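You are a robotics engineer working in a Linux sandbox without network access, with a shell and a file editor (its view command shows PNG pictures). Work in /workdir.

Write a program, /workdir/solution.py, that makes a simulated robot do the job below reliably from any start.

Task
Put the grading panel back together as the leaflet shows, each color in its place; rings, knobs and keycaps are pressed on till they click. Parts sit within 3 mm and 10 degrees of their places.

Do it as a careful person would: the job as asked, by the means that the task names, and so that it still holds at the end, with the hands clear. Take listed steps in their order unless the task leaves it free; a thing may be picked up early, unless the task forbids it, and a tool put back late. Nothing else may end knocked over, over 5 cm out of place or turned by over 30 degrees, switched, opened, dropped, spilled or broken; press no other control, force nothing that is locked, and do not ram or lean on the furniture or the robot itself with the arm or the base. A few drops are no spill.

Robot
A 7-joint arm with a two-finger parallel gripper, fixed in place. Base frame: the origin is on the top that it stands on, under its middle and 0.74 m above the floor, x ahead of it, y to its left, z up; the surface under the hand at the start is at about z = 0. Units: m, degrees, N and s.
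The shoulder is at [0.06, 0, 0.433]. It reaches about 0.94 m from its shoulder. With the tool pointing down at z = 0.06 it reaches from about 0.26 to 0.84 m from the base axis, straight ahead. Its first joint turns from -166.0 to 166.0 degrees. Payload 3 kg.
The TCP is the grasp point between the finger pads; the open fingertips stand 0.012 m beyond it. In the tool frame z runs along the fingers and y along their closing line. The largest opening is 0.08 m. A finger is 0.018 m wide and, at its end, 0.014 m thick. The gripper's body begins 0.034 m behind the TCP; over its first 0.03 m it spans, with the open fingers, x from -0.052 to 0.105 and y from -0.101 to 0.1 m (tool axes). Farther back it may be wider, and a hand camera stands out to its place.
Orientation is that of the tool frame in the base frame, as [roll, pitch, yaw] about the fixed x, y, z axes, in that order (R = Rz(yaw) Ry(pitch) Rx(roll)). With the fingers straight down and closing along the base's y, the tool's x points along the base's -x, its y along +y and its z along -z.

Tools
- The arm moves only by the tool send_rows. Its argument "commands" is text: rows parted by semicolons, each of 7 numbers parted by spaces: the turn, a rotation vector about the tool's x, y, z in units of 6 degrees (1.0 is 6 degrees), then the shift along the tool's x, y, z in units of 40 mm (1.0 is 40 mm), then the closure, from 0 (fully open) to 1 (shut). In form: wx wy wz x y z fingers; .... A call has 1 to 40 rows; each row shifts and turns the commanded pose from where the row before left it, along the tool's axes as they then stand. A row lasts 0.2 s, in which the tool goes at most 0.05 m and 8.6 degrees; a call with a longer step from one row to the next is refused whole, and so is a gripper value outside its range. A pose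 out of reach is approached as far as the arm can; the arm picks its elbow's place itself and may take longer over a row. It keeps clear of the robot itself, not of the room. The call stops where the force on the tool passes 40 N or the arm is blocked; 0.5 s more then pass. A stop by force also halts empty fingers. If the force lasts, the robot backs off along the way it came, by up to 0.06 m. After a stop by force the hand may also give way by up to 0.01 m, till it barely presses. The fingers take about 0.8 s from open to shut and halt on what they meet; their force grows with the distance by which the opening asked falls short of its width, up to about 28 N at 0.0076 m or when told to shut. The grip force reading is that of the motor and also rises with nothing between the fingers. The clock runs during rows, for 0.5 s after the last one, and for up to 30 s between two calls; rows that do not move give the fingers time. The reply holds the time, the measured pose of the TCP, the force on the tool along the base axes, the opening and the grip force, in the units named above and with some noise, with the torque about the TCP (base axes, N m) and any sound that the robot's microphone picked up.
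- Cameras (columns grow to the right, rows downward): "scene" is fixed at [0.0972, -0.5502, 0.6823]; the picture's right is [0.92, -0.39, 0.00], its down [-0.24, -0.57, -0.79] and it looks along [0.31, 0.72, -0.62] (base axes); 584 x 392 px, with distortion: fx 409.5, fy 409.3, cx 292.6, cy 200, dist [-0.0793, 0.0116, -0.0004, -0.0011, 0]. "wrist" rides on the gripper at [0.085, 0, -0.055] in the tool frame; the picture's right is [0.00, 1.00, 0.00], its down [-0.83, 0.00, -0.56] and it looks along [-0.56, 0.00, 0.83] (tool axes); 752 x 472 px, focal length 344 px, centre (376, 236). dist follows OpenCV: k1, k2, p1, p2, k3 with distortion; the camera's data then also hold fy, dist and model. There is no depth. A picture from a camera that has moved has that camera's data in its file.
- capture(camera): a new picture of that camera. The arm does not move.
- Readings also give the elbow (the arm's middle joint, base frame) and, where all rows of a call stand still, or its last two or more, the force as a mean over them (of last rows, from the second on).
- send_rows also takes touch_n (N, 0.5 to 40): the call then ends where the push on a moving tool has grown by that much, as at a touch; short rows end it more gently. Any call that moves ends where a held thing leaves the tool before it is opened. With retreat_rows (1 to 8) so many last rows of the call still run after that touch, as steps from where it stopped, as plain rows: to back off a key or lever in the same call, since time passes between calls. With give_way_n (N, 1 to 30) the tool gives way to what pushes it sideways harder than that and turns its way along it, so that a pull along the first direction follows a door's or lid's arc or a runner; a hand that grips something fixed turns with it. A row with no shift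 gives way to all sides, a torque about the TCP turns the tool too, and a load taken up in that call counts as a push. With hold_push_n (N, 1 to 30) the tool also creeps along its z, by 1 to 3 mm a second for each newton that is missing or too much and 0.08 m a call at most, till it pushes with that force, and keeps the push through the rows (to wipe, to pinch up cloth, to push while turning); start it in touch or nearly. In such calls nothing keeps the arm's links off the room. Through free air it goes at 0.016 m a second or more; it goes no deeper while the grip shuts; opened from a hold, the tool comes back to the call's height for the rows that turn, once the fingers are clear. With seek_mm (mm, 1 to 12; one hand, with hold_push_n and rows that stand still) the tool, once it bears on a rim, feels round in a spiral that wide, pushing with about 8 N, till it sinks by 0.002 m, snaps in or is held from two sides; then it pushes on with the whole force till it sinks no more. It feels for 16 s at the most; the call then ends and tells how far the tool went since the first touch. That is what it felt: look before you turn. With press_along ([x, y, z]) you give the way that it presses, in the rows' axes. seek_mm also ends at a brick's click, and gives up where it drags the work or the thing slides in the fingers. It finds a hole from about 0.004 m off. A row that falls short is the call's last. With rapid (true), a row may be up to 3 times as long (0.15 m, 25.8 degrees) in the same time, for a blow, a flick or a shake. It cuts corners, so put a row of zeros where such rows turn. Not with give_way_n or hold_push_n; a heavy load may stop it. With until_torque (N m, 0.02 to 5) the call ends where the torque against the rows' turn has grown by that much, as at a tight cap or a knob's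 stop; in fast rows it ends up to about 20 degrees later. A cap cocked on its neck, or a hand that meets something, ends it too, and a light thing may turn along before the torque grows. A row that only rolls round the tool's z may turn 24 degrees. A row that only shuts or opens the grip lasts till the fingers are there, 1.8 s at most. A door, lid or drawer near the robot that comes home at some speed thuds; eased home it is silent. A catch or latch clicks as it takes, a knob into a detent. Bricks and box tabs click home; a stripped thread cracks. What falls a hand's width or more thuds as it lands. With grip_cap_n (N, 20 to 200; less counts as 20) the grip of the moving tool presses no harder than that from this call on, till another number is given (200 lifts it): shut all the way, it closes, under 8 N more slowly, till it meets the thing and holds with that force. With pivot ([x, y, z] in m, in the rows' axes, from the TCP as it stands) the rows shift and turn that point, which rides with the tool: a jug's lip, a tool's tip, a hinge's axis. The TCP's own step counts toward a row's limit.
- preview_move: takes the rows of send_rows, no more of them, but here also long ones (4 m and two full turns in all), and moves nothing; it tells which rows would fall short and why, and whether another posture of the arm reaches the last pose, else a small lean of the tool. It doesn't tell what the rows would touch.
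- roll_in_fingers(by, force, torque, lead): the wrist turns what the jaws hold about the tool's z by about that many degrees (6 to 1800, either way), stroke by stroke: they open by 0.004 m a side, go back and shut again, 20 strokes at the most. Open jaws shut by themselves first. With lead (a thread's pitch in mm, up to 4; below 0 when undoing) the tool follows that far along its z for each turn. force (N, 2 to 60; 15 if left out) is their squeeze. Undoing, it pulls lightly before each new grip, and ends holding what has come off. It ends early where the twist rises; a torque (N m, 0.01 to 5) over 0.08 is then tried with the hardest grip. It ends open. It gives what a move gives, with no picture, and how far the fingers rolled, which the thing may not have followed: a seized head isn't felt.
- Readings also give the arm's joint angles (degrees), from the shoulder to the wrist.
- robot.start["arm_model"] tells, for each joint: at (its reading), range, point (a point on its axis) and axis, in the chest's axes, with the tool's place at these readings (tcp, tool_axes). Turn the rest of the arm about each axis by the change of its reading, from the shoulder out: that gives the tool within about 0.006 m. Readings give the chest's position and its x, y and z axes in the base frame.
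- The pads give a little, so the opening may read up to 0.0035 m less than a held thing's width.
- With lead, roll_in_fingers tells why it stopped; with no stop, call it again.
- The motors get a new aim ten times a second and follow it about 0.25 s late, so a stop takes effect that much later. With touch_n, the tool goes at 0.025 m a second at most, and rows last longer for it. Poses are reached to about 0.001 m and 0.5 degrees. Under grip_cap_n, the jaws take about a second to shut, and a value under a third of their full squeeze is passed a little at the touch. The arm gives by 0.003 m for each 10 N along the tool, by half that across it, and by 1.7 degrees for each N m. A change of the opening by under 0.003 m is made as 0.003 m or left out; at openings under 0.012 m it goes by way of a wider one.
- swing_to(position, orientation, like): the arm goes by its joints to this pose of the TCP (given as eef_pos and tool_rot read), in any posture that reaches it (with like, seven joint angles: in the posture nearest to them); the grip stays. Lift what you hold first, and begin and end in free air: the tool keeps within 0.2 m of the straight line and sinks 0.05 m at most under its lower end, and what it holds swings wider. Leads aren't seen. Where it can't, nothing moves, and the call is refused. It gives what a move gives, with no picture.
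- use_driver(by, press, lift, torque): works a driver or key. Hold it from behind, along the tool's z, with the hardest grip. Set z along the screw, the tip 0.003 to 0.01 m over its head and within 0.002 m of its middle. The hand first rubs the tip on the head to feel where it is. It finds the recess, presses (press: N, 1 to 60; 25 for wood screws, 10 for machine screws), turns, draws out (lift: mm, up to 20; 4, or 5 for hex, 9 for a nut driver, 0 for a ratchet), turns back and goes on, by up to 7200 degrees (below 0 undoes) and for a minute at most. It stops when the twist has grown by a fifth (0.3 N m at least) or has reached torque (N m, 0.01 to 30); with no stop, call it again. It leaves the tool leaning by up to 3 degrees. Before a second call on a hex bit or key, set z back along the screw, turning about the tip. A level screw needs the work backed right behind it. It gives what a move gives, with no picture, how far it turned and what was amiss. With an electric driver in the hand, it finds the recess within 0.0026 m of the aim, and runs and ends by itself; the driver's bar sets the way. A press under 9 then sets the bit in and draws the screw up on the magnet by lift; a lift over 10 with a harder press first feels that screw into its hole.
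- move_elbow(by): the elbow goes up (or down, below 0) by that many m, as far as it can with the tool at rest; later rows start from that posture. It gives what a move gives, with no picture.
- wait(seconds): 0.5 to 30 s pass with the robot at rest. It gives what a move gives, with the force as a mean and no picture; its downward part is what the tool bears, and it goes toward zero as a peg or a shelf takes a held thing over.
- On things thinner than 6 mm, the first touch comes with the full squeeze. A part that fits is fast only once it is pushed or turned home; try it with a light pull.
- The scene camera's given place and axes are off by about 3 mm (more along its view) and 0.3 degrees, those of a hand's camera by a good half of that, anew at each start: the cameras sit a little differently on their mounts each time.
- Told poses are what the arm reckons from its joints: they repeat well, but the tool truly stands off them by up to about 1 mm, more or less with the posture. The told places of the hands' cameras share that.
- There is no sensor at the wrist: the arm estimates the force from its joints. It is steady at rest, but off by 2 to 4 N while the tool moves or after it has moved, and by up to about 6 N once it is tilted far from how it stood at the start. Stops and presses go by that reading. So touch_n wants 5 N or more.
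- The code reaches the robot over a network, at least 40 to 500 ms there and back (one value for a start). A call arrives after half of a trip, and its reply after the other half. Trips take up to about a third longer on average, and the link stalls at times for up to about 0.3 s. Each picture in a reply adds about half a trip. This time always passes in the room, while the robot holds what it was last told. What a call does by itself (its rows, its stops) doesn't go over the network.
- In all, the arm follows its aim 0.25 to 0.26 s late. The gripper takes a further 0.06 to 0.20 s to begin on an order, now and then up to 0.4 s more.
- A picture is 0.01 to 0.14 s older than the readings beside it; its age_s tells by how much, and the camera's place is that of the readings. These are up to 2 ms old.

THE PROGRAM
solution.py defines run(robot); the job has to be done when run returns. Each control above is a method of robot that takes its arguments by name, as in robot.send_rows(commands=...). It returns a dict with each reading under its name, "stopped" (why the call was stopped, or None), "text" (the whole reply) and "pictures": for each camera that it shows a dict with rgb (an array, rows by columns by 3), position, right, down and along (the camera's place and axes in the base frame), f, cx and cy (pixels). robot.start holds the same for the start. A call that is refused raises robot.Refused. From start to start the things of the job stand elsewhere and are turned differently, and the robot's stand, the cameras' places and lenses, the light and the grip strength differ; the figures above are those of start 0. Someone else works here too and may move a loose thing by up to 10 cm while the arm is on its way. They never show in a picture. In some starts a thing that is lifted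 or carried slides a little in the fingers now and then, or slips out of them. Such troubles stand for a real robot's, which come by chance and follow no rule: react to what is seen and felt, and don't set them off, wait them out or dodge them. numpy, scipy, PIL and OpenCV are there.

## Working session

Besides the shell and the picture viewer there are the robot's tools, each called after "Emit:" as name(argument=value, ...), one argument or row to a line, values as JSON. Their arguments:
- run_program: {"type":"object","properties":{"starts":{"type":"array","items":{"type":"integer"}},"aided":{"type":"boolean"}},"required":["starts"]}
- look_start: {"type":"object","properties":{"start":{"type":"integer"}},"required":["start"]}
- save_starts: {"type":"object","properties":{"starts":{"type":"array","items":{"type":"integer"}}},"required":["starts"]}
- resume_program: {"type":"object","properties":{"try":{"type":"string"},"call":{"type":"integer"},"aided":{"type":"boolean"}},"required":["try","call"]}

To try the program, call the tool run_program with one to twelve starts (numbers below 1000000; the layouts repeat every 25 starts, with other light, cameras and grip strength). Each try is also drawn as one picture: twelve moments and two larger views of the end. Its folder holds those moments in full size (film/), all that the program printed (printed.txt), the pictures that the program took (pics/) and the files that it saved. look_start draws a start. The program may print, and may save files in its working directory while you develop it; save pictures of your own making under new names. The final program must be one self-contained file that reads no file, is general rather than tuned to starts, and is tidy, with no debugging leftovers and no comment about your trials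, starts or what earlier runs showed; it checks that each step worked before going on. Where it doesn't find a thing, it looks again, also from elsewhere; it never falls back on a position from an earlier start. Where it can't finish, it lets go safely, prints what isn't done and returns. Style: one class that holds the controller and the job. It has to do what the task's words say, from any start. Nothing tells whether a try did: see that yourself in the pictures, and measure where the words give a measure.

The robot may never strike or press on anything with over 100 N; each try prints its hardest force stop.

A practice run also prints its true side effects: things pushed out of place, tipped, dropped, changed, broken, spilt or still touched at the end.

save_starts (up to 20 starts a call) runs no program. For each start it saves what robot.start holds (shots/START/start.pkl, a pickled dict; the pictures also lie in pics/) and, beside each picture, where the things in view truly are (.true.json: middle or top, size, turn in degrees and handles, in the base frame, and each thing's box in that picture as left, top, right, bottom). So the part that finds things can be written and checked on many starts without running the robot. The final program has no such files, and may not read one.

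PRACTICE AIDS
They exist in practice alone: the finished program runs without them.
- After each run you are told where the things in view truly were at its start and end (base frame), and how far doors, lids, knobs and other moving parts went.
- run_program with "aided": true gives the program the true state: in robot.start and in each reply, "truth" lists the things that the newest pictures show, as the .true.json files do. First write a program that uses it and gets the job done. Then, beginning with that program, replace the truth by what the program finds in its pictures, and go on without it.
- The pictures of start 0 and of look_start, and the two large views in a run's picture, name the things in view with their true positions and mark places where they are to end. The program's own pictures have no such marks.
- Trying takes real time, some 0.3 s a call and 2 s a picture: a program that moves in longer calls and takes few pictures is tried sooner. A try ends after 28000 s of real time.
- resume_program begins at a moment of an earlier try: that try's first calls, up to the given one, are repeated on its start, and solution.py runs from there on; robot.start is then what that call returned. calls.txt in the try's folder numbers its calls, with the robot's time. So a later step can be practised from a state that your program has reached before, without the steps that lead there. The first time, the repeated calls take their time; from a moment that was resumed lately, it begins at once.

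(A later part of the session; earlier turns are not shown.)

Emit:
resume_program(
  try="063_start1002",
  call=307,
)

```text
start 1002: the program ran to its end; ended at 236 s after 0 calls; force stops 1, the hardest at 40 N; side effects: none; picture: runs/064_start1002/film.png
truly, at the start (base frame, m): grading panel middle [0.227, 0.36, 0.019], turned -160.0 degrees; black trackball middle [0.306, 0.576, 0.022], turned 91.0 degrees; grey trackball middle [0.391, 0.577, 0.022], turned 91.0 degrees; white trackball middle [0.221, 0.575, 0.022], turned 91.0 degrees; trackball ring middle [0.081, 0.599, 0.007], turned -3.0 degrees; trackball ring middle [0.305, 0.676, 0.011], turned 91.0 degrees; trackball ring middle [0.39, 0.677, 0.011], turned 91.0 degrees; red knob middle [0.283, 0.123, 0.014], turned 91.0 degrees; green knob middle [0.286, -0.017, 0.014], turned 91.0 degrees; blue knob middle [0.335, 0.054, 0.014], turned 91.0 degrees; white knob middle [0.185, 0.051, 0.014], turned 91.0 degrees; white knob middle [0.235, 0.052, 0.014], turned 91.0 degrees; white knob middle [0.383, 0.124, 0.014], turned 91.0 degrees; yellow keycap middle [0.186, -0.019, 0.012], turned -98.0 degrees; yellow keycap middle [0.333, 0.124, 0.012], turned -89.0 degrees; teal keycap middle [0.233, 0.122, 0.012], turned -80.0 degrees
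truly, at the end (base frame, m): grading panel middle [0.227, 0.36, 0.019], turned -160.0 degrees; black trackball middle [0.298, 0.434, 0.029], turned 91.0 degrees; grey trackball middle [0.212, 0.404, 0.029], turned 106.0 degrees; white trackball middle [0.125, 0.373, 0.029], turned 95.0 degrees; trackball ring middle [-0.014, 0.587, 0.007], turned -1.0 degrees; trackball ring middle [0.125, 0.372, 0.033], turned 121.0 degrees; trackball ring middle [0.39, 0.677, 0.011], turned 91.0 degrees; red knob middle [0.283, 0.123, 0.014], turned 91.0 degrees; blue knob middle [0.335, 0.054, 0.014], turned 91.0 degrees; white knob middle [0.383, 0.124, 0.014], turned 91.0 degrees; yellow keycap middle [0.333, 0.124, 0.012], turned -89.0 degrees; teal keycap middle [0.385, 0.054, 0.012], turned -98.0 degrees; purple keycap middle [0.183, 0.121, 0.012], turned -98.0 degrees; trackball tray middle [0.306, 0.631, 0.006], turned -89.0 degrees; keycap tray middle [0.285, 0.053, 0.006], turned -89.0 degrees
{'stopped': None, 't': 235.8, 'eef_pos': [0.1272, 0.3862, 0.1029], 'tool_rot': [-180.0, -12.0, -104.8], 'wrist_force': [0.2, 1.1, 0.3], 'wrist_torque': [0.03, 0.2, 0.01], 'opening': 0.0644, 'grip_force': 0.0, 'joint angles': [-45.8, -36.6, 135.6, 142.2, 54.5, 35.7, -33.6], 'elbow': [-0.063, 0.209, 0.6519], "joints allow a turn about the tool's z of": [70.0, -190.0], 'chest position': [-0.0003, -0.0001, 0.4329], 'chest axes': [[1.0, 0.0, 0.0], [0.0, 1.0, 0.0], [0.0, 0.0, 1.0]], 'stops so far': '1, the hardest at 40 N'}
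```

Emit:
resume_program(
  try="063_start1002",
  call=135,
)

```text
start 1002: the program ran to its end; ended at 194 s after 0 calls; force stops 0; side effects: none; picture: runs/065_start1002/film.png
truly, at the start (base frame, m): grading panel middle [0.227, 0.36, 0.019], turned -160.0 degrees; black trackball middle [0.306, 0.576, 0.022], turned 91.0 degrees; grey trackball middle [0.391, 0.577, 0.022], turned 91.0 degrees; white trackball middle [0.221, 0.575, 0.022], turned 91.0 degrees; trackball ring middle [0.081, 0.599, 0.007], turned -3.0 degrees; trackball ring middle [0.305, 0.676, 0.011], turned 91.0 degrees; trackball ring middle [0.39, 0.677, 0.011], turned 91.0 degrees; red knob middle [0.283, 0.123, 0.014], turned 91.0 degrees; green knob middle [0.286, -0.017, 0.014], turned 91.0 degrees; blue knob middle [0.335, 0.054, 0.014], turned 91.0 degrees; white knob middle [0.185, 0.051, 0.014], turned 91.0 degrees; white knob middle [0.235, 0.052, 0.014], turned 91.0 degrees; white knob middle [0.383, 0.124, 0.014], turned 91.0 degrees; yellow keycap middle [0.186, -0.019, 0.012], turned -98.0 degrees; yellow keycap middle [0.333, 0.124, 0.012], turned -89.0 degrees; teal keycap middle [0.233, 0.122, 0.012], turned -80.0 degrees
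truly, at the end (base frame, m): grading panel middle [0.227, 0.36, 0.019], turned -160.0 degrees; black trackball middle [0.298, 0.434, 0.029], turned 91.0 degrees; grey trackball middle [0.212, 0.404, 0.029], turned 106.0 degrees; white trackball middle [0.125, 0.373, 0.029], turned 95.0 degrees; trackball ring middle [-0.014, 0.587, 0.007], turned -1.0 degrees; trackball ring middle [0.305, 0.676, 0.011], turned 91.0 degrees; trackball ring middle [0.39, 0.677, 0.011], turned 91.0 degrees; red knob middle [0.283, 0.123, 0.014], turned 91.0 degrees; green knob middle [0.286, -0.017, 0.014], turned 91.0 degrees; blue knob middle [0.335, 0.054, 0.014], turned 91.0 degrees; white knob middle [0.185, 0.051, 0.014], turned 91.0 degrees; white knob middle [0.235, 0.052, 0.014], turned 91.0 degrees; white knob middle [0.383, 0.124, 0.014], turned 91.0 degrees; yellow keycap middle [0.186, -0.019, 0.012], turned -98.0 degrees; yellow keycap middle [0.333, 0.124, 0.012], turned -89.0 degrees; teal keycap middle [0.233, 0.122, 0.012], turned -80.0 degrees
{'stopped': None, 't': 193.7, 'eef_pos': [0.1681, -0.509, 0.33], 'tool_rot': [-180.0, -0.1, 101.9], 'wrist_force': [0.2, 0.8, 0.6], 'wrist_torque': [0.12, 0.22, 0.0], 'opening': 0.0, 'grip_force': 32.4, 'joint angles': [-75.0, 3.0, -3.0, 131.0, 0.2, 46.2, 0.0], 'elbow': [0.081, -0.0961, 0.744], 'chest position': [-0.0004, -0.0001, 0.4329], 'chest axes': [[1.0, -0.0002, 0.0], [0.0002, 1.0, 0.0], [0.0, 0.0, 1.0]], 'taken': ''}
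```

Emit:
resume_program(
  try="063_start1002",
  call=304,
)

```text
start 1002: the program ran to its end; ended at 233 s after 0 calls; force stops 0; side effects: gp ring1 is still touched; picture: runs/066_start1002/film.png
truly, at the start (base frame, m): grading panel middle [0.227, 0.36, 0.019], turned -160.0 degrees; black trackball middle [0.306, 0.576, 0.022], turned 91.0 degrees; grey trackball middle [0.391, 0.577, 0.022], turned 91.0 degrees; white trackball middle [0.221, 0.575, 0.022], turned 91.0 degrees; trackball ring middle [0.081, 0.599, 0.007], turned -3.0 degrees; trackball ring middle [0.305, 0.676, 0.011], turned 91.0 degrees; trackball ring middle [0.39, 0.677, 0.011], turned 91.0 degrees; red knob middle [0.283, 0.123, 0.014], turned 91.0 degrees; green knob middle [0.286, -0.017, 0.014], turned 91.0 degrees; blue knob middle [0.335, 0.054, 0.014], turned 91.0 degrees; white knob middle [0.185, 0.051, 0.014], turned 91.0 degrees; white knob middle [0.235, 0.052, 0.014], turned 91.0 degrees; white knob middle [0.383, 0.124, 0.014], turned 91.0 degrees; yellow keycap middle [0.186, -0.019, 0.012], turned -98.0 degrees; yellow keycap middle [0.333, 0.124, 0.012], turned -89.0 degrees; teal keycap middle [0.233, 0.122, 0.012], turned -80.0 degrees
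truly, at the end (base frame, m): grading panel middle [0.227, 0.36, 0.019], turned -160.0 degrees; black trackball middle [0.298, 0.434, 0.029], turned 91.0 degrees; grey trackball middle [0.212, 0.404, 0.029], turned 106.0 degrees; white trackball middle [0.125, 0.373, 0.029], turned 95.0 degrees; trackball ring middle [-0.014, 0.587, 0.007], turned -1.0 degrees; trackball ring middle [0.125, 0.372, 0.034], turned 121.0 degrees; trackball ring middle [0.39, 0.677, 0.011], turned 91.0 degrees; blue knob middle [0.335, 0.054, 0.014], turned 91.0 degrees; white knob middle [0.383, 0.124, 0.014], turned 91.0 degrees; yellow keycap middle [0.333, 0.124, 0.012], turned -89.0 degrees; teal keycap middle [0.385, 0.054, 0.012], turned -98.0 degrees; trackball tray middle [0.306, 0.631, 0.006], turned -89.0 degrees; keycap tray middle [0.285, 0.053, 0.006], turned -89.0 degrees
{'stopped': "stopped in row 10: the force on the tool changed by as much as was asked; the commanded pose now lies on the row's line, as far along as the tool got", 't': 232.5, 'eef_pos': [0.1245, 0.3744, 0.0456], 'tool_rot': [-180.0, -12.1, -104.8], 'wrist_force': [0.2, 0.9, 0.2], 'wrist_torque': [0.0, 0.14, 0.09], 'opening': 0.0554, 'grip_force': 41.7, 'joint angles': [-53.0, -44.3, 145.7, 138.8, 64.5, 31.3, -40.4], 'elbow': [-0.065, 0.243, 0.6119], "joints allow a turn about the tool's z of": [140.0, -180.0], 'chest position': [-0.0003, -0.0001, 0.4329], 'chest axes': [[1.0, 0.0, 0.0], [0.0, 1.0, 0.0], [0.0, 0.0, 1.0]], 'stopped in row 10': "the force on the tool changed by as much as was asked; the commanded pose now lies on the row's line, as far along as the tool got"}
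```

```bash
cd /workdir; python3 dev/build.py; wc -l solution.py; diff solution.py dev/solution_v10.py && echo same; cat src/d_search.py
```

```text
1602 lines
1602 solution.py
same
    # ---------------------------------------------------------------- looking round

    def scan(self, around):
        """Yields pictures from high up that cover the table, beginning near a point.

        Each scan takes them from other places than the one before.
        """
        offset = wrap(11.0 * self.scans, 25)
        self.scans += 1
        targets = [(SHOULDER + distance * heading(bearing + offset))[:2]
                   for distance, step in ((0.22, 30), (0.52, 25), (0.72, 25)) for bearing in range(-75, 76, step)]
        last = around[:2]
        while targets:
            ways = np.linalg.norm(targets - around[:2], axis=1) + 0.4 * np.linalg.norm(targets - last, axis=1)
            last = targets.pop(ways.argmin())
            self.swing(lookout(last))
            if not self.held and self.closure < 1:
                self.set_opening(0.0)
            yield self.look()

    def search_table(self, around):
        if not any(self.search_panel(view) for _ in range(2) for view in self.scan(around)):
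            raise RuntimeError("the panel was not found")

    def views_round(self, point, height, twists=(100, 180, 260, 340)):
        """Yields pictures of a point from several sides, with the hand at a height over it."""
        for twist in twists:
            yaw = polar(point)[1] + twist
            pose = in_open(tool_pose(np.r_[point[:2], height] + 0.02 * heading(yaw), yaw, 12))
            if self.in_reach(self.route(pose)):
                self.travel(pose)
                yield self.look()

    def panel_views(self, twists):
        """Yields pictures from over the panel in which its pose was found."""
        self.swing(lookout(self.panel))
        for view in self.views_round(self.panel, 0.19, twists):
            if self.track_panel(view, 6) or self.search_panel(view):
                yield view

    def refind_panel(self):
        if not any(self.panel_views((180, 260, 100, 340))):
            self.search_table(self.panel)

    def calibrate(self):
        """Finds how the camera sits on the hand, from pictures of the panel from four sides."""
        sightings = [(view, *self.match_marks(view, self.panel, 0.002))
                     for view in self.panel_views((100, 180, 260, 340))]
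        if len(sightings) < 2:
            raise RuntimeError("the panel was not seen well enough")
        self.fit_mount(sightings)
        for view, _, _ in sightings:
            self.note(view)

    def note(self, view):
        """Brings the list of loose parts up to date with a picture."""
        found, unseen, fits = [], self.parts, self.detect(view)
        ground = self.ground_lines(view, fits)
        for fit in fits:
            fit.ground, fit.origin, fit.range = ground, view.origin, np.linalg.norm(fit.centre - view.origin)
            part = next((part for part in unseen if self.same(part, fit)), None) or self.new_part()
            unseen = [other for other in unseen if other is not part]
            if fit.range < 1.3 * part.range:
                vars(part).update(vars(fit))
            part.sightings = [fit] + [sighting for sighting in part.sightings[:5]
                                      if np.linalg.norm(sighting.origin - view.origin) > 0.04]
            part.sure = part.sure or (self.confirmed(part) and (part.kind, part.colour) not in self.fallen)
            found.append(part)
        self.parts = found + [part for part in unseen if not self.in_sight(view, part)]
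        self.name_balls()

    def name_balls(self):
        """Deals the colours of the empty wells out to the known balls by their lightness."""
        balls = [part for part in self.parts if part.kind == "ball" and part.sure]
        colours = [seat.colour for seat in self.steps[0] if not seat.done]
        seen = [np.median([sighting.lightness for sighting in ball.sightings]) for ball in balls]
        misfits = np.log(np.divide.outer(seen, [LIGHTNESS[colour] for colour in colours])) ** 2
        dealt = dict(zip(*linear_sum_assignment(misfits)))
        for index, ball in enumerate(balls):
            ball.colour = colours[dealt[index]] if index in dealt else "spare"

    @staticmethod
    def new_part(**known):
        return Record(**{"range": np.inf, "sure": False, "stray": False, "sightings": [], **known})

    @staticmethod
    def same(part, other):
        return (part.kind == other.kind and (part.kind == "ball" or part.colour == other.colour)
                and np.linalg.norm((part.centre - other.centre)[:2]) < 0.01)

    @staticmethod
    def confirmed(part):
        """Whether good sightings from well apart put a part on the table, unlike a print on the leaflet."""
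        normal, moment = 1e-6 * np.eye(3), np.zeros(3)
        for sighting in part.sightings:
            if sighting.trust > 0.4:
                ray = unit(sighting.centre - sighting.origin)
                weight = (np.eye(3) - np.outer(ray, ray)) / (0.0004 + 0.0015 * sighting.range) ** 2
                normal += weight
                moment += weight @ (sighting.centre - part.centre)
        rise, doubt = np.linalg.solve(normal, moment)[2], np.sqrt(np.linalg.inv(normal)[2, 2])
        return doubt < 0.005 and -0.012 < rise < 0.008

    def doubt(self, part):
        """From now on, a knob or keycap like this one that turns up counts only after a close look."""
        if part.kind in HUES:
            self.fallen.add((part.kind, part.colour))

    def sure_parts(self, seat):
        """The confirmed loose parts that belong on a seat."""
        return [part for part in self.parts if part.sure and self.belongs(part, seat)]

    @staticmethod
    def belongs(part, seat):
        return (part.kind, part.colour) == (seat.kind, seat.colour)

    def missing(self, seats):
        """Those of the seats for which too few parts are known."""
        return [seat for seat in seats
                if len(self.sure_parts(seat)) < sum(self.belongs(other, seat) for other in seats)]

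    def survey(self, seats, around):
        """Looks over the table till a part for each of these seats is known."""
        views = self.scan(around)
        while self.missing(seats) and (view := next(views, None)):
            self.note(view)

    def find_ring(self, seat):
        """Looks for a ring that has gone missing; returns it if it lies tipped or up on something."""
        known = self.sure_parts(seat) + [self.seated_part(other) for other in self.steps[1] if other.done]
        recent = []
        for view in self.scan(self.last_place):
            self.note(view)
            recent = [view] + recent[:7]
            ring = self.detect_ring(recent, known)
            if ring:
                return None if self.stands(ring) else ring
        return None

    def find_fallen(self, seat):
        """Looks for a knob or keycap round the place where it was lost, then farther off; returns how it lies."""
        known = [part for part in self.parts if part.sure] + [self.seated_part(other)
                                                              for other in self.seats if other.done]
        recent, tried = [], []
        self.swing(lookout(self.last_place))
        self.set_opening(0.0)
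        for view in chain(self.views_round(self.last_place, 0.19), self.scan(self.last_place)):
            recent = [self.without(view, known)] + recent[:7]
            for rough in sorted(self.detect_fallen(recent, seat), key=lambda fit: -fit.quality):
                if len(tried) < 8 and not any(self.same(rough, other) for other in tried):
                    tried.append(rough)
                    close = self.views_round(rough.centre, rough.centre[2] + 0.085)
                    views = [self.without(near, known) for near in close if self.in_sight(near, rough, 0.0)]
                    part = len(views) > 1 and self.fit_fallen(views, rough)
                    if part and self.rests(views, part, 0.62):
                        return part
        self.fallen.discard((seat.kind, seat.colour))
        return None

    def stands(self, part):
        """Whether a part stands upright on the table or a tray."""
        return part.axes[2, 2] > np.cos(np.radians(6)) and part.centre[2] - KINDS[part.kind].height / 2 < 0.008

    def find_stray(self, seat):
        """Looks for a seat's part if one is missing; returns it if it cannot be taken the usual way."""
        if not self.missing([other for other in self.seats if self.belongs(other, seat) and not other.done]):
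            return None
        if seat.kind == "ring":
            fit = self.find_ring(seat)
        else:
            fit = (seat.kind, seat.colour) in self.fallen and self.find_fallen(seat)
        if not fit:
            return None
        self.parts = [part for part in self.parts if part.kind != fit.kind or not self.overlap(part, fit, -0.005)]
        self.last_place = fit.centre
        part = self.new_part(kind=fit.kind, colour=fit.colour, centre=fit.centre, axes=turn(UP, yaw_of(fit)), sure=True)
        if self.stands(fit) and self.pick_grips(part):
            self.parts.append(part)
            return None
        return self.new_part(**{**vars(fit), "stray": True})
```

```bash
cd /workdir; cat src/a_head.py src/b_init.py
```

```text
"""Reassembles the grading panel in the order of its leaflet.

The hand camera finds the panel by its print and calibrates itself on it; a panel that
reaches under the robot's stand is slid out a little. Each part is then found by its
outline and colour, gripped (with a leaning hand where the stand or the arm's reach
demand that), set on its seat and pressed till it clicks. A part that has moved or
slipped is looked for again; one that has fallen over is first stood up on a tray.
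Lengths are in m, angles in degrees, forces in N.
"""
from contextlib import suppress
from itertools import chain, islice, product
from types import SimpleNamespace as Record

import cv2
import numpy as np
from scipy.optimize import least_squares, linear_sum_assignment
from scipy.spatial.transform import Rotation

UP = np.array([0.0, 0.0, 1.0])
NONE = np.zeros(3)

# The parts. profile: (half width, height over the foot) from the foot up; faces: the same
# for the edges of a pale top; tips: how far over the foot the fingertips grip; seated:
# height of the foot on the panel; entry: how far over that the part meets its post;
# presses: the pushes to try in turn, as (force, mm to feel round for the post).
KINDS = {
    "ball": Record(width=0.034, height=0.034, tips=0.0125, seated=0.012, entry=0.018, profile=None),
    "ring": Record(width=0.058, height=0.014, tips=0.005, seated=0.0265, entry=0.005,
                   profile=[(0.029, 0.0), (0.029, 0.0125), (0.0275, 0.014)],
                   faces=[(0.0292, 0.0124), (0.0159, 0.011)], presses=[(22, 0), (28, 4), (28, 0)]),
    "knob": Record(width=0.018, height=0.019, tips=0.005, seated=0.029, entry=0.009,
                   profile=[(0.009, 0.0), (0.009, 0.0175), (0.0078, 0.019)],
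                   faces=[(0.0089, 0.0187)], presses=[(20, 4), (27, 0)]),
    "keycap": Record(width=0.019, height=0.015, tips=0.003, seated=0.0295, entry=0.005,
                     profile=[(0.0094, 0.0), (0.0094, 0.010), (0.0079, 0.015)], presses=[(20, 4), (27, 0)]),
}
HUES = {"knob": {"red": 0, "green": 112, "blue": 226},
        "keycap": {"orange": 23, "yellow": 50, "teal": 172, "purple": 278}}
# How light the balls look against the tray, and the rough colours for drawing the panel.
LIGHTNESS = {"black": 0.35, "grey": 0.85, "white": 1.3}
PAINT = {"black": (45, 45, 48), "grey": (115, 115, 120), "white": (205, 200, 195),
         "silver": (170, 170, 170), "red": (165, 45, 40), "green": (60, 125, 50),
         "blue": (45, 65, 150), "yellow": (185, 155, 45), "teal": (45, 135, 125),
         "orange": (185, 90, 40), "purple": (105, 55, 135), "panel": (65, 65, 68)}

# The panel in its own frame: u along the rows, v from the trackballs toward the knobs.
PANEL_HALF = np.array([0.145, 0.090])
PANEL_TOP = 0.026
TRAY_FLOOR = 0.004
TRAY_RIM = 0.010
KNOBS = ["red", "green", "blue", "white", "white", "white"]
KEYS = ["yellow", "yellow", "teal", "teal", "orange", "orange", "purple", "purple"]
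WELL_UV = [(0.092 * (i - 1), -0.047) for i in range(3)]
KNOB_UV = [(0.0459 * (i - 2.5), 0.06705) for i in range(6)]
KEY_UV = [(0.03296 * (i - 3.5), 0.0201) for i in range(8)]
# The leaflet's steps, each a list of (kind, colour, place).
LEAFLET = [
    [("ball", colour, uv) for colour, uv in zip(["black", "grey", "white"], WELL_UV)],
    [("ring", "silver", uv) for uv in WELL_UV],
    [("knob", KNOBS[i], KNOB_UV[i]) for i in range(0, 3)],
    [("knob", KNOBS[i], KNOB_UV[i]) for i in range(3, 6)],
    [("keycap", KEYS[i], KEY_UV[i]) for i in range(0, 4)],
    [("keycap", KEYS[i], KEY_UV[i]) for i in range(4, 8)],
]
# The marks printed on the panel, as (form, colour, place).
MARKS = ([("circle", colour, uv) for colour, uv in zip(KNOBS, KNOB_UV)]
         + [("bar", colour, (u, 0.00715)) for colour, (u, _) in zip(KEYS, KEY_UV)]
         + [(form, "white", (0.0919 * i - 0.1101, -0.0822))
            for i, form in enumerate(["loop", "loop", "dot"])])
# What stands on a bare seat, as (half width, top).
POSTS = {"ball": (0.021, 0.030), "knob": (0.0035, 0.038), "keycap": (0.0045, 0.034)}

# The robot: its shoulder, the radius of its trunk, the plate that it stands on, and boxes
# round the hand in the tool frame, each as its lowest and highest corner.
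SHOULDER = np.array([0.06, 0.0, 0.433])
TRUNK = 0.10
PLATE = ((-0.2, -0.132, 0.07), (0.149, 0.218, 0.10))
HAND = [((-0.019, -0.094, -0.050), (0.019, 0.094, -0.034)),
        ((-0.020, -0.101, -0.100), (0.020, 0.101, -0.050)),
        ((-0.052, -0.022, -0.100), (-0.020, 0.022, -0.047)),
        ((0.077, -0.012, -0.096), (0.093, 0.012, -0.054)),
        ((0.068, -0.018, -0.089), (0.102, 0.018, -0.061))]
WRIST = ((-0.05, -0.05, -0.27), (0.05, 0.05, -0.10))
# One finger, with y counted outward from its pad.
FINGER = [((-0.009, 0.0, -0.006), (0.009, 0.014, 0.012)),
          ((-0.010, 0.006, -0.020), (0.010, 0.021, -0.006)),
          ((-0.0105, 0.010, -0.036), (0.0105, 0.027, -0.020))]
FULL_OPENING = 0.08
CAMERA_PITCH = 34.3
SWELL = 0.3
CARRY_HEIGHT = 0.09
SURVEY_HEIGHT = 0.33
LEANS = (0, 12, -12, 20, -20, 28, 36, 44, 48, 52, 56)
# The room between a pad and a part: before taking it, after letting it go, and between close neighbours.
PICK_GAP = 0.007
RELEASE_GAP = 0.003
TIGHT_GAP = 0.0016
# The room between the fingers and the panel's edge before a push, and how far the arm gives in it.
PUSH_GAP = 0.009
ARM_GIVE = 0.006
# How much higher than planned a grip may be and still bear the pressing.
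GRIP_SLACK = 0.0025
# How far the hand backs off a part to look at it.
HOVER = 0.06
# Beyond this distance from the robot, tall things like the leaflet may stand behind the parts.
OPEN_GROUND = 0.40
# The time on the robot's clock after which nothing more is tried.
PATIENCE = 3000


def turn(axis, degrees):
    return Rotation.from_rotvec(np.radians(degrees) * np.asarray(axis, float)).as_matrix()


def unit(vectors):
    return vectors / (np.linalg.norm(vectors, axis=-1, keepdims=True) + 1e-12)


def wrap(angle, period=360.0):
    return (angle + period / 2) % period - period / 2


def heading(degrees):
    return np.array([np.cos(np.radians(degrees)), np.sin(np.radians(degrees)), 0.0])


def polar(point):
    """Distance and bearing of a point from the shoulder axis."""
    x, y = np.asarray(point)[:2] - SHOULDER[:2]
    return np.hypot(x, y), np.degrees(np.arctan2(y, x))


def tool_pose(position, yaw, lean=0.0):
    """A pose with the camera's side facing yaw and the fingers leaning toward that side.

    twist is the yaw against the arm's bearing. Both are counted as the last joint winds,
    so that no turn from one yaw to another leads through that joint's stop.
    """
    axes = turn(UP, yaw) @ np.diag([1.0, -1.0, -1.0]) @ turn((0, 1, 0), lean)
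    bearing = polar(position - 0.2 * axes[:, 2])[1]
    twist = (yaw - bearing - 45) % 360 + 45
    return Record(position=np.array(position, float), yaw=bearing + twist, lean=lean, axes=axes, twist=twist)


def shifted(pose, by):
    return tool_pose(pose.position + by, pose.yaw, pose.lean)


def backed(pose, distance):
    return shifted(pose, -distance * pose.axes[:, 2])


def between(start, goal, share):
    return tool_pose(*(getattr(start, key) * (1 - share) + getattr(goal, key) * share
                       for key in ("position", "yaw", "lean")))


def in_open(pose, height=None):
    """The pose moved to a distance from the robot at which the hand can turn freely."""
    distance, bearing = polar(pose.position)
    height = pose.position[2] if height is None else height
    wanted = np.clip(distance, 0.30 if height < 0.13 else 0.34, 0.70)
    return shifted(pose, (wanted - distance) * heading(bearing) + (height - pose.position[2]) * UP)


def high_pose(distance, bearing, twist=180, lean=0.0):
    return tool_pose(np.r_[SHOULDER[:2], SURVEY_HEIGHT] + distance * heading(bearing), bearing + twist, lean)


def lookout(target):
    """A high pose from which the camera sees a point on the table."""
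    distance, bearing = polar(target)
    stand = np.clip(distance - 0.12, 0.35, 0.52)
    lean = CAMERA_PITCH - np.degrees(np.arctan2(distance - stand + 0.10, SURVEY_HEIGHT + 0.08))
    return high_pose(stand, bearing, lean=np.clip(lean, 0, 40))


def wrist_line(pose):
    """The line from the shoulder to the wrist: its least length, and its angle to the fingers."""
    x, y, z = pose.axes.T @ (backed(pose, 0.21).position - SHOULDER)
    across = np.hypot(x, y) - 0.088
    return np.hypot(across, z), np.degrees(np.arctan2(across, z))


def cramp(pose):
    """How near a grip is to folding the elbow or bending the wrist to its stop; 4 is too near."""
    return max(0.0, (0.235 - wrist_line(backed(pose, HOVER))[0]) / 0.008, (43 - wrist_line(pose)[1]) / 1.5)


def yaw_of(part):
    return np.degrees(np.arctan2(part.axes[1, 0], part.axes[0, 0]))


def is_stray(part):
    """Whether a part may lie tipped, or up on something."""
    return getattr(part, "stray", False)


def as_text(rows):
    return "; ".join(" ".join(f"{value:.5f}" for value in row) for row in rows)


def camera_axes(picture):
    return Rotation.from_matrix(np.stack([picture[key] for key in ("right", "down", "along")], 1)).as_matrix()


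def box_points(box, spacing=1.0):
    """Points on the surface of a box."""
    ticks = [np.linspace(a, b, 2 + int((b - a) / spacing)) for a, b in zip(*box)]
    points = np.stack(np.meshgrid(*ticks), -1).reshape(-1, 3)
    return points[(np.isclose(points, box[0]) | np.isclose(points, box[1])).any(1)]


def off_plate(points):
    """How near the nearest of the points comes to the robot's plate."""
    return np.maximum(PLATE[0] - points, points - PLATE[1]).max(1).min()


def overhang(pose):
    """How far the hovering hand and wrist reach out over the ground behind a grip, the low parts counting most."""
    points = np.vstack([box_points(box) for box in (*HAND, WRIST)]) @ pose.axes.T + backed(pose, HOVER).position
    outmost = np.max(np.hypot(*(points - SHOULDER).T[:2]) - 0.5 * points[:, 2])
    return max(0.0, outmost - max(polar(pose.position)[0] + 0.05, OPEN_GROUND))


def finger_points(opening, side, spacing=1.0):
    points = np.vstack([box_points(box, spacing) for box in FINGER])
    return (points + (0, opening / 2, 0)) * (1, side, 1)


def rim(half, z, square=False, count=32):
    """A level circle or square round the z axis."""
    angles = np.arange(count) * 2 * np.pi / count
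    xy = np.stack([np.cos(angles), np.sin(angles)], 1)
    if square:
        xy /= np.abs(xy).max(1, keepdims=True)
    return np.c_[half * xy, np.full(count, z)]


def project(view, points):
    """Pixel indices of points in the base frame."""
    local = (points - view.origin) @ view.axes
    return view.centre + view.focal * local[..., :2] / np.maximum(local[..., 2:], 1e-3)


def on_level(view, pixels, z):
    """Where the rays through these pixels meet the height z."""
    flat = (np.asarray(pixels, float) - view.centre) / view.focal
    rays = np.concatenate([flat, np.ones_like(flat[..., :1])], -1) @ view.axes.T
    return view.origin + rays * (z - view.origin[2]) / np.minimum(rays[..., 2:], -1e-3)


def sample(image, pixels):
    """Values of an image at a 2-D array of pixels; zero outside of it."""
    return cv2.remap(image, np.clip(pixels, -1e4, 1e4).astype(np.float32), None, cv2.INTER_LINEAR)


def vertex(before, middle, after):
    """Offset of the peak of a parabola through three samples."""
    return np.clip(0.5 * (before - after) / np.minimum(before - 2 * middle + after, -1e-9), -1, 1)


def opponents(rgb):
    """Brightness and two colour axes."""
    return np.float32(rgb) @ np.float32([[1 / 3, 1 / 3, 1 / 3], [0.9, -0.9, 0], [0.45, 0.45, -0.9]]).T


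def tones(rgb):
    return opponents(np.log(np.float32(rgb) + 25))


class PanelJob:
    """The controller, what it knows of the table, and the steps of the job."""

    def __init__(self, robot):
        self.robot = robot
        self.state = robot.start
        self.aim = self.measured()
        self.closure = 0.0
        self.clicked = False
        camera = robot.start["pictures"]["wrist"]
        self.mount_axes = self.aim.axes.T @ camera_axes(camera)
        self.mount_place = self.aim.axes.T @ (camera["position"] - self.aim.position)
        self.mount_error = np.zeros(6)
        self.panel = None
        self.steps = [[Record(kind=kind, colour=colour, uv=uv, done=False, misses=0) for kind, colour, uv in step]
                      for step in LEAFLET]
        self.seats = [seat for step in self.steps for seat in step]
        self.parts = []
        self.free_spots = []
        self.fallen = set()
        self.failed_grips = []
        self.held = None
        self.last_place = self.aim.position
        self.scans = 0

    # ---------------------------------------------------------------- the arm

    def measured(self):
        """The pose of the tool as the arm reads it."""
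        axes = Rotation.from_euler("xyz", self.state["tool_rot"], degrees=True).as_matrix()
        pose = tool_pose(self.state["eef_pos"], np.degrees(np.arctan2(axes[0, 1], -axes[1, 1])),
                         np.degrees(np.arcsin(axes[2, 0])))
        pose.axes = axes
        return pose

    def rows(self, poses, stride, swing):
        """Rows from the commanded pose through these poses, in steps of at most stride and swing."""
        rows, last = [], self.aim
        for start, goal in zip([self.aim] + poses, poses):
            count = int(np.ceil(max(np.linalg.norm(goal.position - start.position) / stride,
                                    np.hypot(goal.yaw - start.yaw, goal.lean - start.lean) / swing) - 1e-6))
            for index in range(count):
                pose = between(start, goal, (index + 1) / count)
                spin = Rotation.from_matrix(last.axes.T @ pose.axes).as_rotvec(degrees=True)
                shift = last.axes.T @ (pose.position - last.position)
                rows.append([*spin / 6, *shift / 0.04, self.closure])
                last = pose
        return rows

    def still(self, count=1):
        return [[0, 0, 0, 0, 0, 0, self.closure]] * count

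    def send(self, rows, **options):
        """Sends rows, listens for a click and checks that a held part is still there."""
        for first in range(0, len(rows), 40):
            self.state = self.robot.send_rows(commands=as_text(rows[first:first + 40]), **options)
            self.clicked |= any(sound in str(self.state.get("heard")) for sound in ("snap", "click"))
            if self.held and self.state["opening"] < 0.6 * KINDS[self.held.kind].width:
                self.aim = self.measured()
                self.doubt(self.held)
                self.held, self.last_place = None, self.aim.position
                raise RuntimeError("the part slipped out of the fingers")
            if self.state["stopped"]:
                break

    def move(self, *poses, stride=0.045, **options):
        """Moves through the poses; true if the last one was reached without a stop."""
        self.send(self.rows(list(poses), stride, 7.5) + self.still(), **options)
        now, goal = self.measured(), poses[-1]
        miss = np.linalg.norm(now.position - goal.position)
        askew = np.degrees(Rotation.from_matrix(now.axes.T @ goal.axes).magnitude())
        self.aim = now if self.state["stopped"] or miss > 0.0015 or askew > 0.7 else goal
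        return not self.state["stopped"] and miss < 0.01 and askew < 4

    def go(self, *poses, **options):
        """Moves through free air."""
        if not self.move(*poses, **options):
            raise RuntimeError(self.state["stopped"] or "a pose was out of reach")

    def settle(self, pose):
        """Takes out what the tool stands off a pose that it has gone to."""
        now = self.measured()
        if np.linalg.norm((now.position - pose.position)[:2]) > 0.0005:
            self.aim = now
            self.go(pose)

    def set_opening(self, opening):
        self.closure = float(np.clip(1 - opening / FULL_OPENING, 0, 1))
        self.send(self.still())

    def in_reach(self, poses):
        """Whether the arm can go through these poses from where it is."""
        try:
            reply = self.robot.preview_move(commands=as_text(self.rows(poses, 0.3, 45) + self.still()))
        except self.robot.Refused:
            return False
        return "fall short" not in reply["text"]

    def route(self, goal):
        """A way to a pose that keeps above the parts and off the robot's stand."""
        height = max(self.aim.position[2], goal.position[2], CARRY_HEIGHT)
        start, end = (in_open(pose, height) for pose in (self.aim, goal))
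        across = [in_open(between(start, end, share), height) for share in (0.25, 0.5, 0.75)]
        return [in_open(self.aim), start, *across, end, in_open(goal), goal]

    def travel(self, goal):
        self.go(*self.route(goal))

    def swing(self, goal):
        """Rises and goes to a high pose by the joints, which brings the elbow back to the top.

        It goes in short arcs, as the arm would find its own way for a long one, blind to the room.
        """
        distance, here = polar(self.aim.position)
        if self.aim.position[2] < SURVEY_HEIGHT - 0.03:
            self.move(in_open(self.aim), high_pose(np.clip(distance, 0.42, 0.52), here, self.aim.twist))
        there = polar(goal.position)[1]
        bearings = np.linspace(here, there, 2 + int(abs(there - here) / 55))[1:-1]
        for pose in [high_pose(0.42, bearing) for bearing in bearings] + [goal]:
            try:
                self.state = self.robot.swing_to(
                    position=pose.position.tolist(),
                    orientation=Rotation.from_matrix(pose.axes).as_euler("xyz", degrees=True).tolist(),
                    like=[float(pose.yaw - pose.twist), 0.0, 0.0, 140.0, 0.0, 60.0, float(180 - pose.twist)])
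                self.aim = self.measured()
            except self.robot.Refused:
                self.move(*self.route(pose))
```

```bash
cd /workdir; cat src/f_job.py
```

```text
    # ---------------------------------------------------------------- handling a part

    def carried(self, view):
        """The held part as it should stand in a picture."""
        return Record(kind=self.held.kind, colour=self.held.colour, axes=view.tool_axes @ self.held.axes,
                      centre=view.tool + view.tool_axes @ self.held.centre)

    def holding_pose(self, target, grip):
        """The pose, turned like a grip, at which the held part stands where the target does."""
        pose = self.grip_pose(target, grip.yaw, grip.lean)
        return tool_pose(target.centre - pose.axes @ self.held.centre, pose.yaw, pose.lean)

    def forget(self, part):
        self.parts = [other for other in self.parts if other is not part]

    def reach_for(self, part, grip):
        """Looks at a part from just above and brings the open fingers round it; returns its fit."""
        gap = grip.gap
        self.closure = 1 - (KINDS[part.kind].width + 2 * gap) / FULL_OPENING
        self.travel(backed(grip, HOVER))
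        above = self.look()
        if part.stray:
            vars(part).update(vars(self.fit_part([above], part, [(0.001 * axis, NONE, 1) for axis in np.eye(3)])))
            present = part.quality > 0.45
        else:
            self.note(above)
            present = any(other is part for other in self.parts)
        if not present:
            raise RuntimeError("the part is no longer where it was seen")
        grip = self.grip_pose(part, grip.yaw, grip.lean)
        if self.clearance(part, grip, gap) < 0:
            raise RuntimeError("something stands in the hand's way")
        self.move(*(backed(grip, mm / 1000) for mm in (35, 8, 6, 4, 2, 0)), touch_n=10)
        if np.linalg.norm(self.aim.position - grip.position) > 0.008:
            raise RuntimeError("the hand met something on its way to the part")
        if self.hidden(part, grip):
            return part
        freedoms = [(0.001 * unit(part.centre - above.origin), NONE, 4),
                    ((0.001, 0, 0), NONE, 0.3), ((0, 0.001, 0), NONE, 0.3)]
        fit = self.fit_part([self.look()], part, freedoms, (8, 5, 3, 2, 2))
        if fit.quality < 0.35:
            self.forget(part)
            raise RuntimeError("the part is not between the fingers")
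        return fit

    def close_on(self, part, grip):
        """Shuts the fingers on a part; false if one stood on a tray's rim, so that they took it higher up."""
        if np.linalg.norm(self.measured().position - grip.position) > 0.0015:
            self.move(grip, touch_n=10)
        rise = self.measured().position[2] - grip.position[2]
        if rise > GRIP_SLACK:
            if rise > 0.007 or not self.spot_grips(part, [grip.lean]):
                raise RuntimeError("a finger stands on something beside the part")
            self.move(shifted(grip, (rise + 0.001) * UP), touch_n=10)
        self.set_opening(0.0)
        if abs(KINDS[part.kind].width - 0.00175 - self.state["opening"]) > (0.01 if part.stray else 0.00175):
            raise RuntimeError("the fingers did not close on the part as they should")
        return rise <= GRIP_SLACK

    def pick_up(self, part, grip):
        """Takes a loose part and lifts it; one that lay tipped or was caught high has to be gripped anew."""
        self.last_place = part.centre
        self.failed_grips.append(grip)
        fit, last_lean = self.reach_for(part, grip), grip.last_lean
        grip = self.grip_pose(fit, grip.yaw, grip.lean)
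        grip.target = fit
        regrip = not self.close_on(fit, grip) or part.stray
        now = self.measured()
        self.held = Record(kind=part.kind, colour=part.colour, grip=grip, sightings=part.sightings, regrip=regrip,
                           centre=now.axes.T @ (fit.centre - now.position) * (1, 0, 1), last_lean=last_lean,
                           axes=grip.axes.T @ turn(UP, grip.yaw), stem=grip.axes.T @ fit.axes[:, 2])
        self.forget(part)
        if not regrip:
            fit.by_rim = max(self.roughness(part, yaw) for yaw in range(0, 180, 45)) > 0.06
            self.free_spots.append(fit)
        self.go(shifted(backed(grip, 0.006), 0.006 * UP), backed(grip, HOVER))
        self.failed_grips.pop()

    def let_go(self):
        """Opens the fingers and backs the hand away."""
        width = max(KINDS[self.held.kind].width if self.held else 0.0, self.state["opening"])
        self.held = None
        self.set_opening(width + 2 * RELEASE_GAP)
        self.move(backed(self.aim, HOVER))

    def set_down(self):
        """Stands the held part on a free spot, or else where it came from, to be taken anew.

        One that is still on its side is laid across the arm's bearing, where the hand can lean both ways.
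        """
        held = self.held
        part = Record(kind=held.kind, colour=held.colour, centre=self.aim.position)
        places = sorted(self.spot_grips(part, [held.last_lean]), key=lambda place: place.cost + 3 * abs(
            heading(polar(place.position)[1]) @ place.axes @ held.stem))
        place = next(filter(self.reachable, places), held.grip)
        self.travel(backed(place, HOVER))
        self.note(self.look())
        if not self.is_free(place.target):
            raise RuntimeError("the spot for the part is taken")
        pose = self.holding_pose(place.target, place)
        self.go(shifted(pose, 0.015 * UP))
        self.lower(shifted(pose, -0.006 * UP))
        self.let_go()
        self.last_place = place.target.centre
        if (held.kind, held.colour) not in self.fallen:
            self.parts.append(self.new_part(kind=held.kind, colour=held.colour, centre=place.target.centre,
                                            axes=place.target.axes, sure=True, sightings=held.sightings))

    def lower(self, pose):
        """Goes slowly down toward a pose till the held part bears on something."""
        self.move(pose, stride=0.0015, touch_n=6)

    def press(self, force, seek):
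        """Pushes straight down with a force, first feeling round for the post if seek is given."""
        options = {"seek_mm": seek} if seek else {}
        self.send(self.still(5 if seek else 10), hold_push_n=force,
                  press_along=(self.aim.axes.T @ -UP).tolist(), **options)
        self.aim = self.measured()

    def holds_fast(self):
        """Tries the held part with a light pull; a loose one comes up off its seat."""
        self.send(self.still(3))
        self.move(shifted(self.aim, 0.012 * UP), stride=0.001, touch_n=7)
        return bool(self.state["stopped"]) and self.state["wrist_force"][2] < -6

    def ball_in_well(self, seat):
        """Whether a picture shows a ball in a well; an empty one is darker than even the black ball."""
        view = self.look()
        ball = self.fit_part([view], self.seated_part(seat), [(0.001 * axis, NONE, 0.7) for axis in np.eye(3)])
        face, ground = self.shade(view, ball)
        return ball.quality > 0.7 or face.mean() > 0.35 * ground.mean()

    def hover_at(self, seat):
        """Brings the held part over its seat and returns the grip to put it on with, if there is one."""
        places = [place for place in self.seat_grips(seat) if place.lean == self.held.grip.lean]
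        place = next(filter(self.reachable, places), None)
        if place:
            self.travel(backed(shifted(place, 0.02 * UP), 0.035))
        return place

    def put_on(self, seat, place):
        """Sets the held part on its seat and presses it till it clicks."""
        kind = KINDS[seat.kind]
        self.held.regrip = True
        home = self.holding_pose(self.seated_part(seat), place)
        above = shifted(home, (kind.entry + 0.008) * UP)
        self.go(above)
        self.settle(above)
        if seat.kind == "ball":
            self.lower(shifted(home, 0.009 * UP))
            self.let_go()
            seat.done = self.ball_in_well(seat)
            return
        self.clicked = False
        self.lower(shifted(home, -0.003 * UP))
        for force, seek in kind.presses:
            if not self.clicked:
                self.press(force, seek)
        if not (self.clicked or self.holds_fast()):
            self.doubt(seat)
            raise RuntimeError("the part did not click")
        seat.done = True
        self.let_go()

    # ---------------------------------------------------------------- the job

    def shove(self, push, distance):
        """Slides the panel from a pose beside it, rising a little so that the fingers do not bear down on it."""
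        self.closure = 1 - (KINDS["keycap"].width + 2 * RELEASE_GAP) / FULL_OPENING
        if self.move(*self.route(backed(push, HOVER))) and self.move(push, touch_n=10):
            touch = shifted(push, PUSH_GAP * push.way)
            self.move(touch, shifted(touch, (distance + ARM_GIVE) * push.way + 0.005 * UP), stride=0.002, touch_n=30)
            self.move(shifted(push, 0.005 * UP))
        self.move(backed(push, HOVER))

    def draw_panel_out(self):
        """Slides the panel a little by its edge if a seat lies under or right beside the robot's plate."""
        start = self.panel
        for _ in range(4):
            room, leeway = self.plate_room(self.panel), 0.04 - np.linalg.norm((self.panel - start)[:2])
            push = room < 0.007 and leeway > 0.003 and next(filter(self.reachable, self.push_poses()), None)
            if not push:
                return
            self.shove(push, min((0.012 - room) / push.gain, leeway, 0.016))
            self.refind_panel()

    def fetch_stray(self, seat):
        """Picks up a seat's part if it has fallen over, or on or against something; a ring by its level diameter."""
        part = self.find_stray(seat)
        if not part:
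            return False
        picks = [pick for pick in self.pick_grips(part)
                 if part.kind != "ring" or abs(part.axes[:, 2] @ pick.axes[:, 1]) < 0.12]
        pick = self.pair(picks, self.spot_grips(part, [lean for lean in LEANS if lean <= 48]))
        if not pick:
            seat.misses += 1
            raise RuntimeError("the hand has no room to grip the fallen part")
        self.pick_up(part, pick)
        return True

    def fetch(self, seat):
        """Picks up a part for a seat, if it can with a lean of the hand that suits the seat."""
        alike = [other for other in self.steps[0] if not other.done] if seat.kind == "ball" else [seat]
        self.survey(alike, self.last_place)
        parts = sorted(self.sure_parts(seat), key=lambda part: (len(self.failures(part)) // 2,
                                                                abs(polar(part.centre)[0] - 0.45)))
        if not parts:
            self.doubt(seat)
            seat.misses += 1
            raise RuntimeError("the part was not found")
        places = self.seat_grips(seat)
        if not any(map(self.reachable, places)):
            raise RuntimeError("the seat is out of reach")
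        for part in parts:
            picks = self.pick_grips(part)
            pick = self.pair(picks, places) or self.pair(picks, self.spot_grips(part, {pick.lean for pick in picks}))
            if pick:
                self.pick_up(part, pick)
                return
        self.last_place = parts[0].centre
        raise RuntimeError("no grip on the part is in reach")

    def deliver(self, seat):
        """Puts the held part on its seat, or sets it down if it has to be gripped anew."""
        place = self.belongs(self.held, seat) and not self.held.regrip and self.hover_at(seat)
        if place and not self.track_panel(self.look(), 2):
            self.refind_panel()
            place = self.hover_at(seat)
        if place:
            self.put_on(seat, place)
        else:
            self.set_down()

    def get_clear(self):
        """Takes the hand up from whatever it is at."""
        if self.aim.position[2] < 0.07:
            if self.held:
                self.move(shifted(self.aim, 0.015 * UP), backed(shifted(self.aim, 0.02 * UP), 0.035))
            else:
                self.let_go()
        self.swing(lookout(self.last_place))

    def fill(self, seat):
        """Brings a part to a seat, starting over where something goes amiss."""
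        for _ in range(6):
            if seat.done or seat.misses > 3 or self.state["t"] > PATIENCE:
                return
            try:
                if not self.held and not self.fetch_stray(seat):
                    self.fetch(seat)
                self.deliver(seat)
            except (RuntimeError, self.robot.Refused) as trouble:
                print(f"{seat.colour} {seat.kind}: {trouble}")
                self.recover()

    def recover(self):
        with suppress(RuntimeError, self.robot.Refused):
            self.get_clear()
            self.note(self.look())

    def ready(self, seat):
        """Whether a seat is still bare and, if it is a ring's, its ball is in."""
        return not seat.done and not (seat.kind == "ring" and any(
            ball.uv == seat.uv and not ball.done for ball in self.steps[0]))

    def assemble(self):
        """Finds the panel and the parts and goes through the leaflet's steps."""
        if not self.search_panel(self.make_view(self.robot.start["pictures"]["wrist"])):
            self.search_table(self.aim.position)
        self.calibrate()
        self.survey(self.seats, self.panel)
        self.draw_panel_out()
        for step in self.steps:
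            if step[0].kind != "ball":
                step = sorted(step, key=lambda seat: polar(self.seated_part(seat).centre)[0])
            for seat in 2 * step:
                if self.ready(seat):
                    self.fill(seat)
        for seat in filter(self.ready, self.seats):
            self.fill(seat)
        self.last_place = self.panel[:3]

    def finish(self):
        """Sets down what is still held, takes the hand up and tells what is not done."""
        for _ in range(3):
            if self.held:
                with suppress(RuntimeError, self.robot.Refused):
                    self.get_clear()
                    self.set_down()
        with suppress(RuntimeError, self.robot.Refused):
            self.get_clear()
        for seat in self.seats:
            if not seat.done:
                print(f"Not done: one {seat.colour} {seat.kind} is not on its seat.")

    def run(self):
        try:
            self.assemble()
        except (RuntimeError, self.robot.Refused) as trouble:
            print(f"Stopped: {trouble}")
        finally:
            self.finish()


def run(robot):
    PanelJob(robot).run()
```

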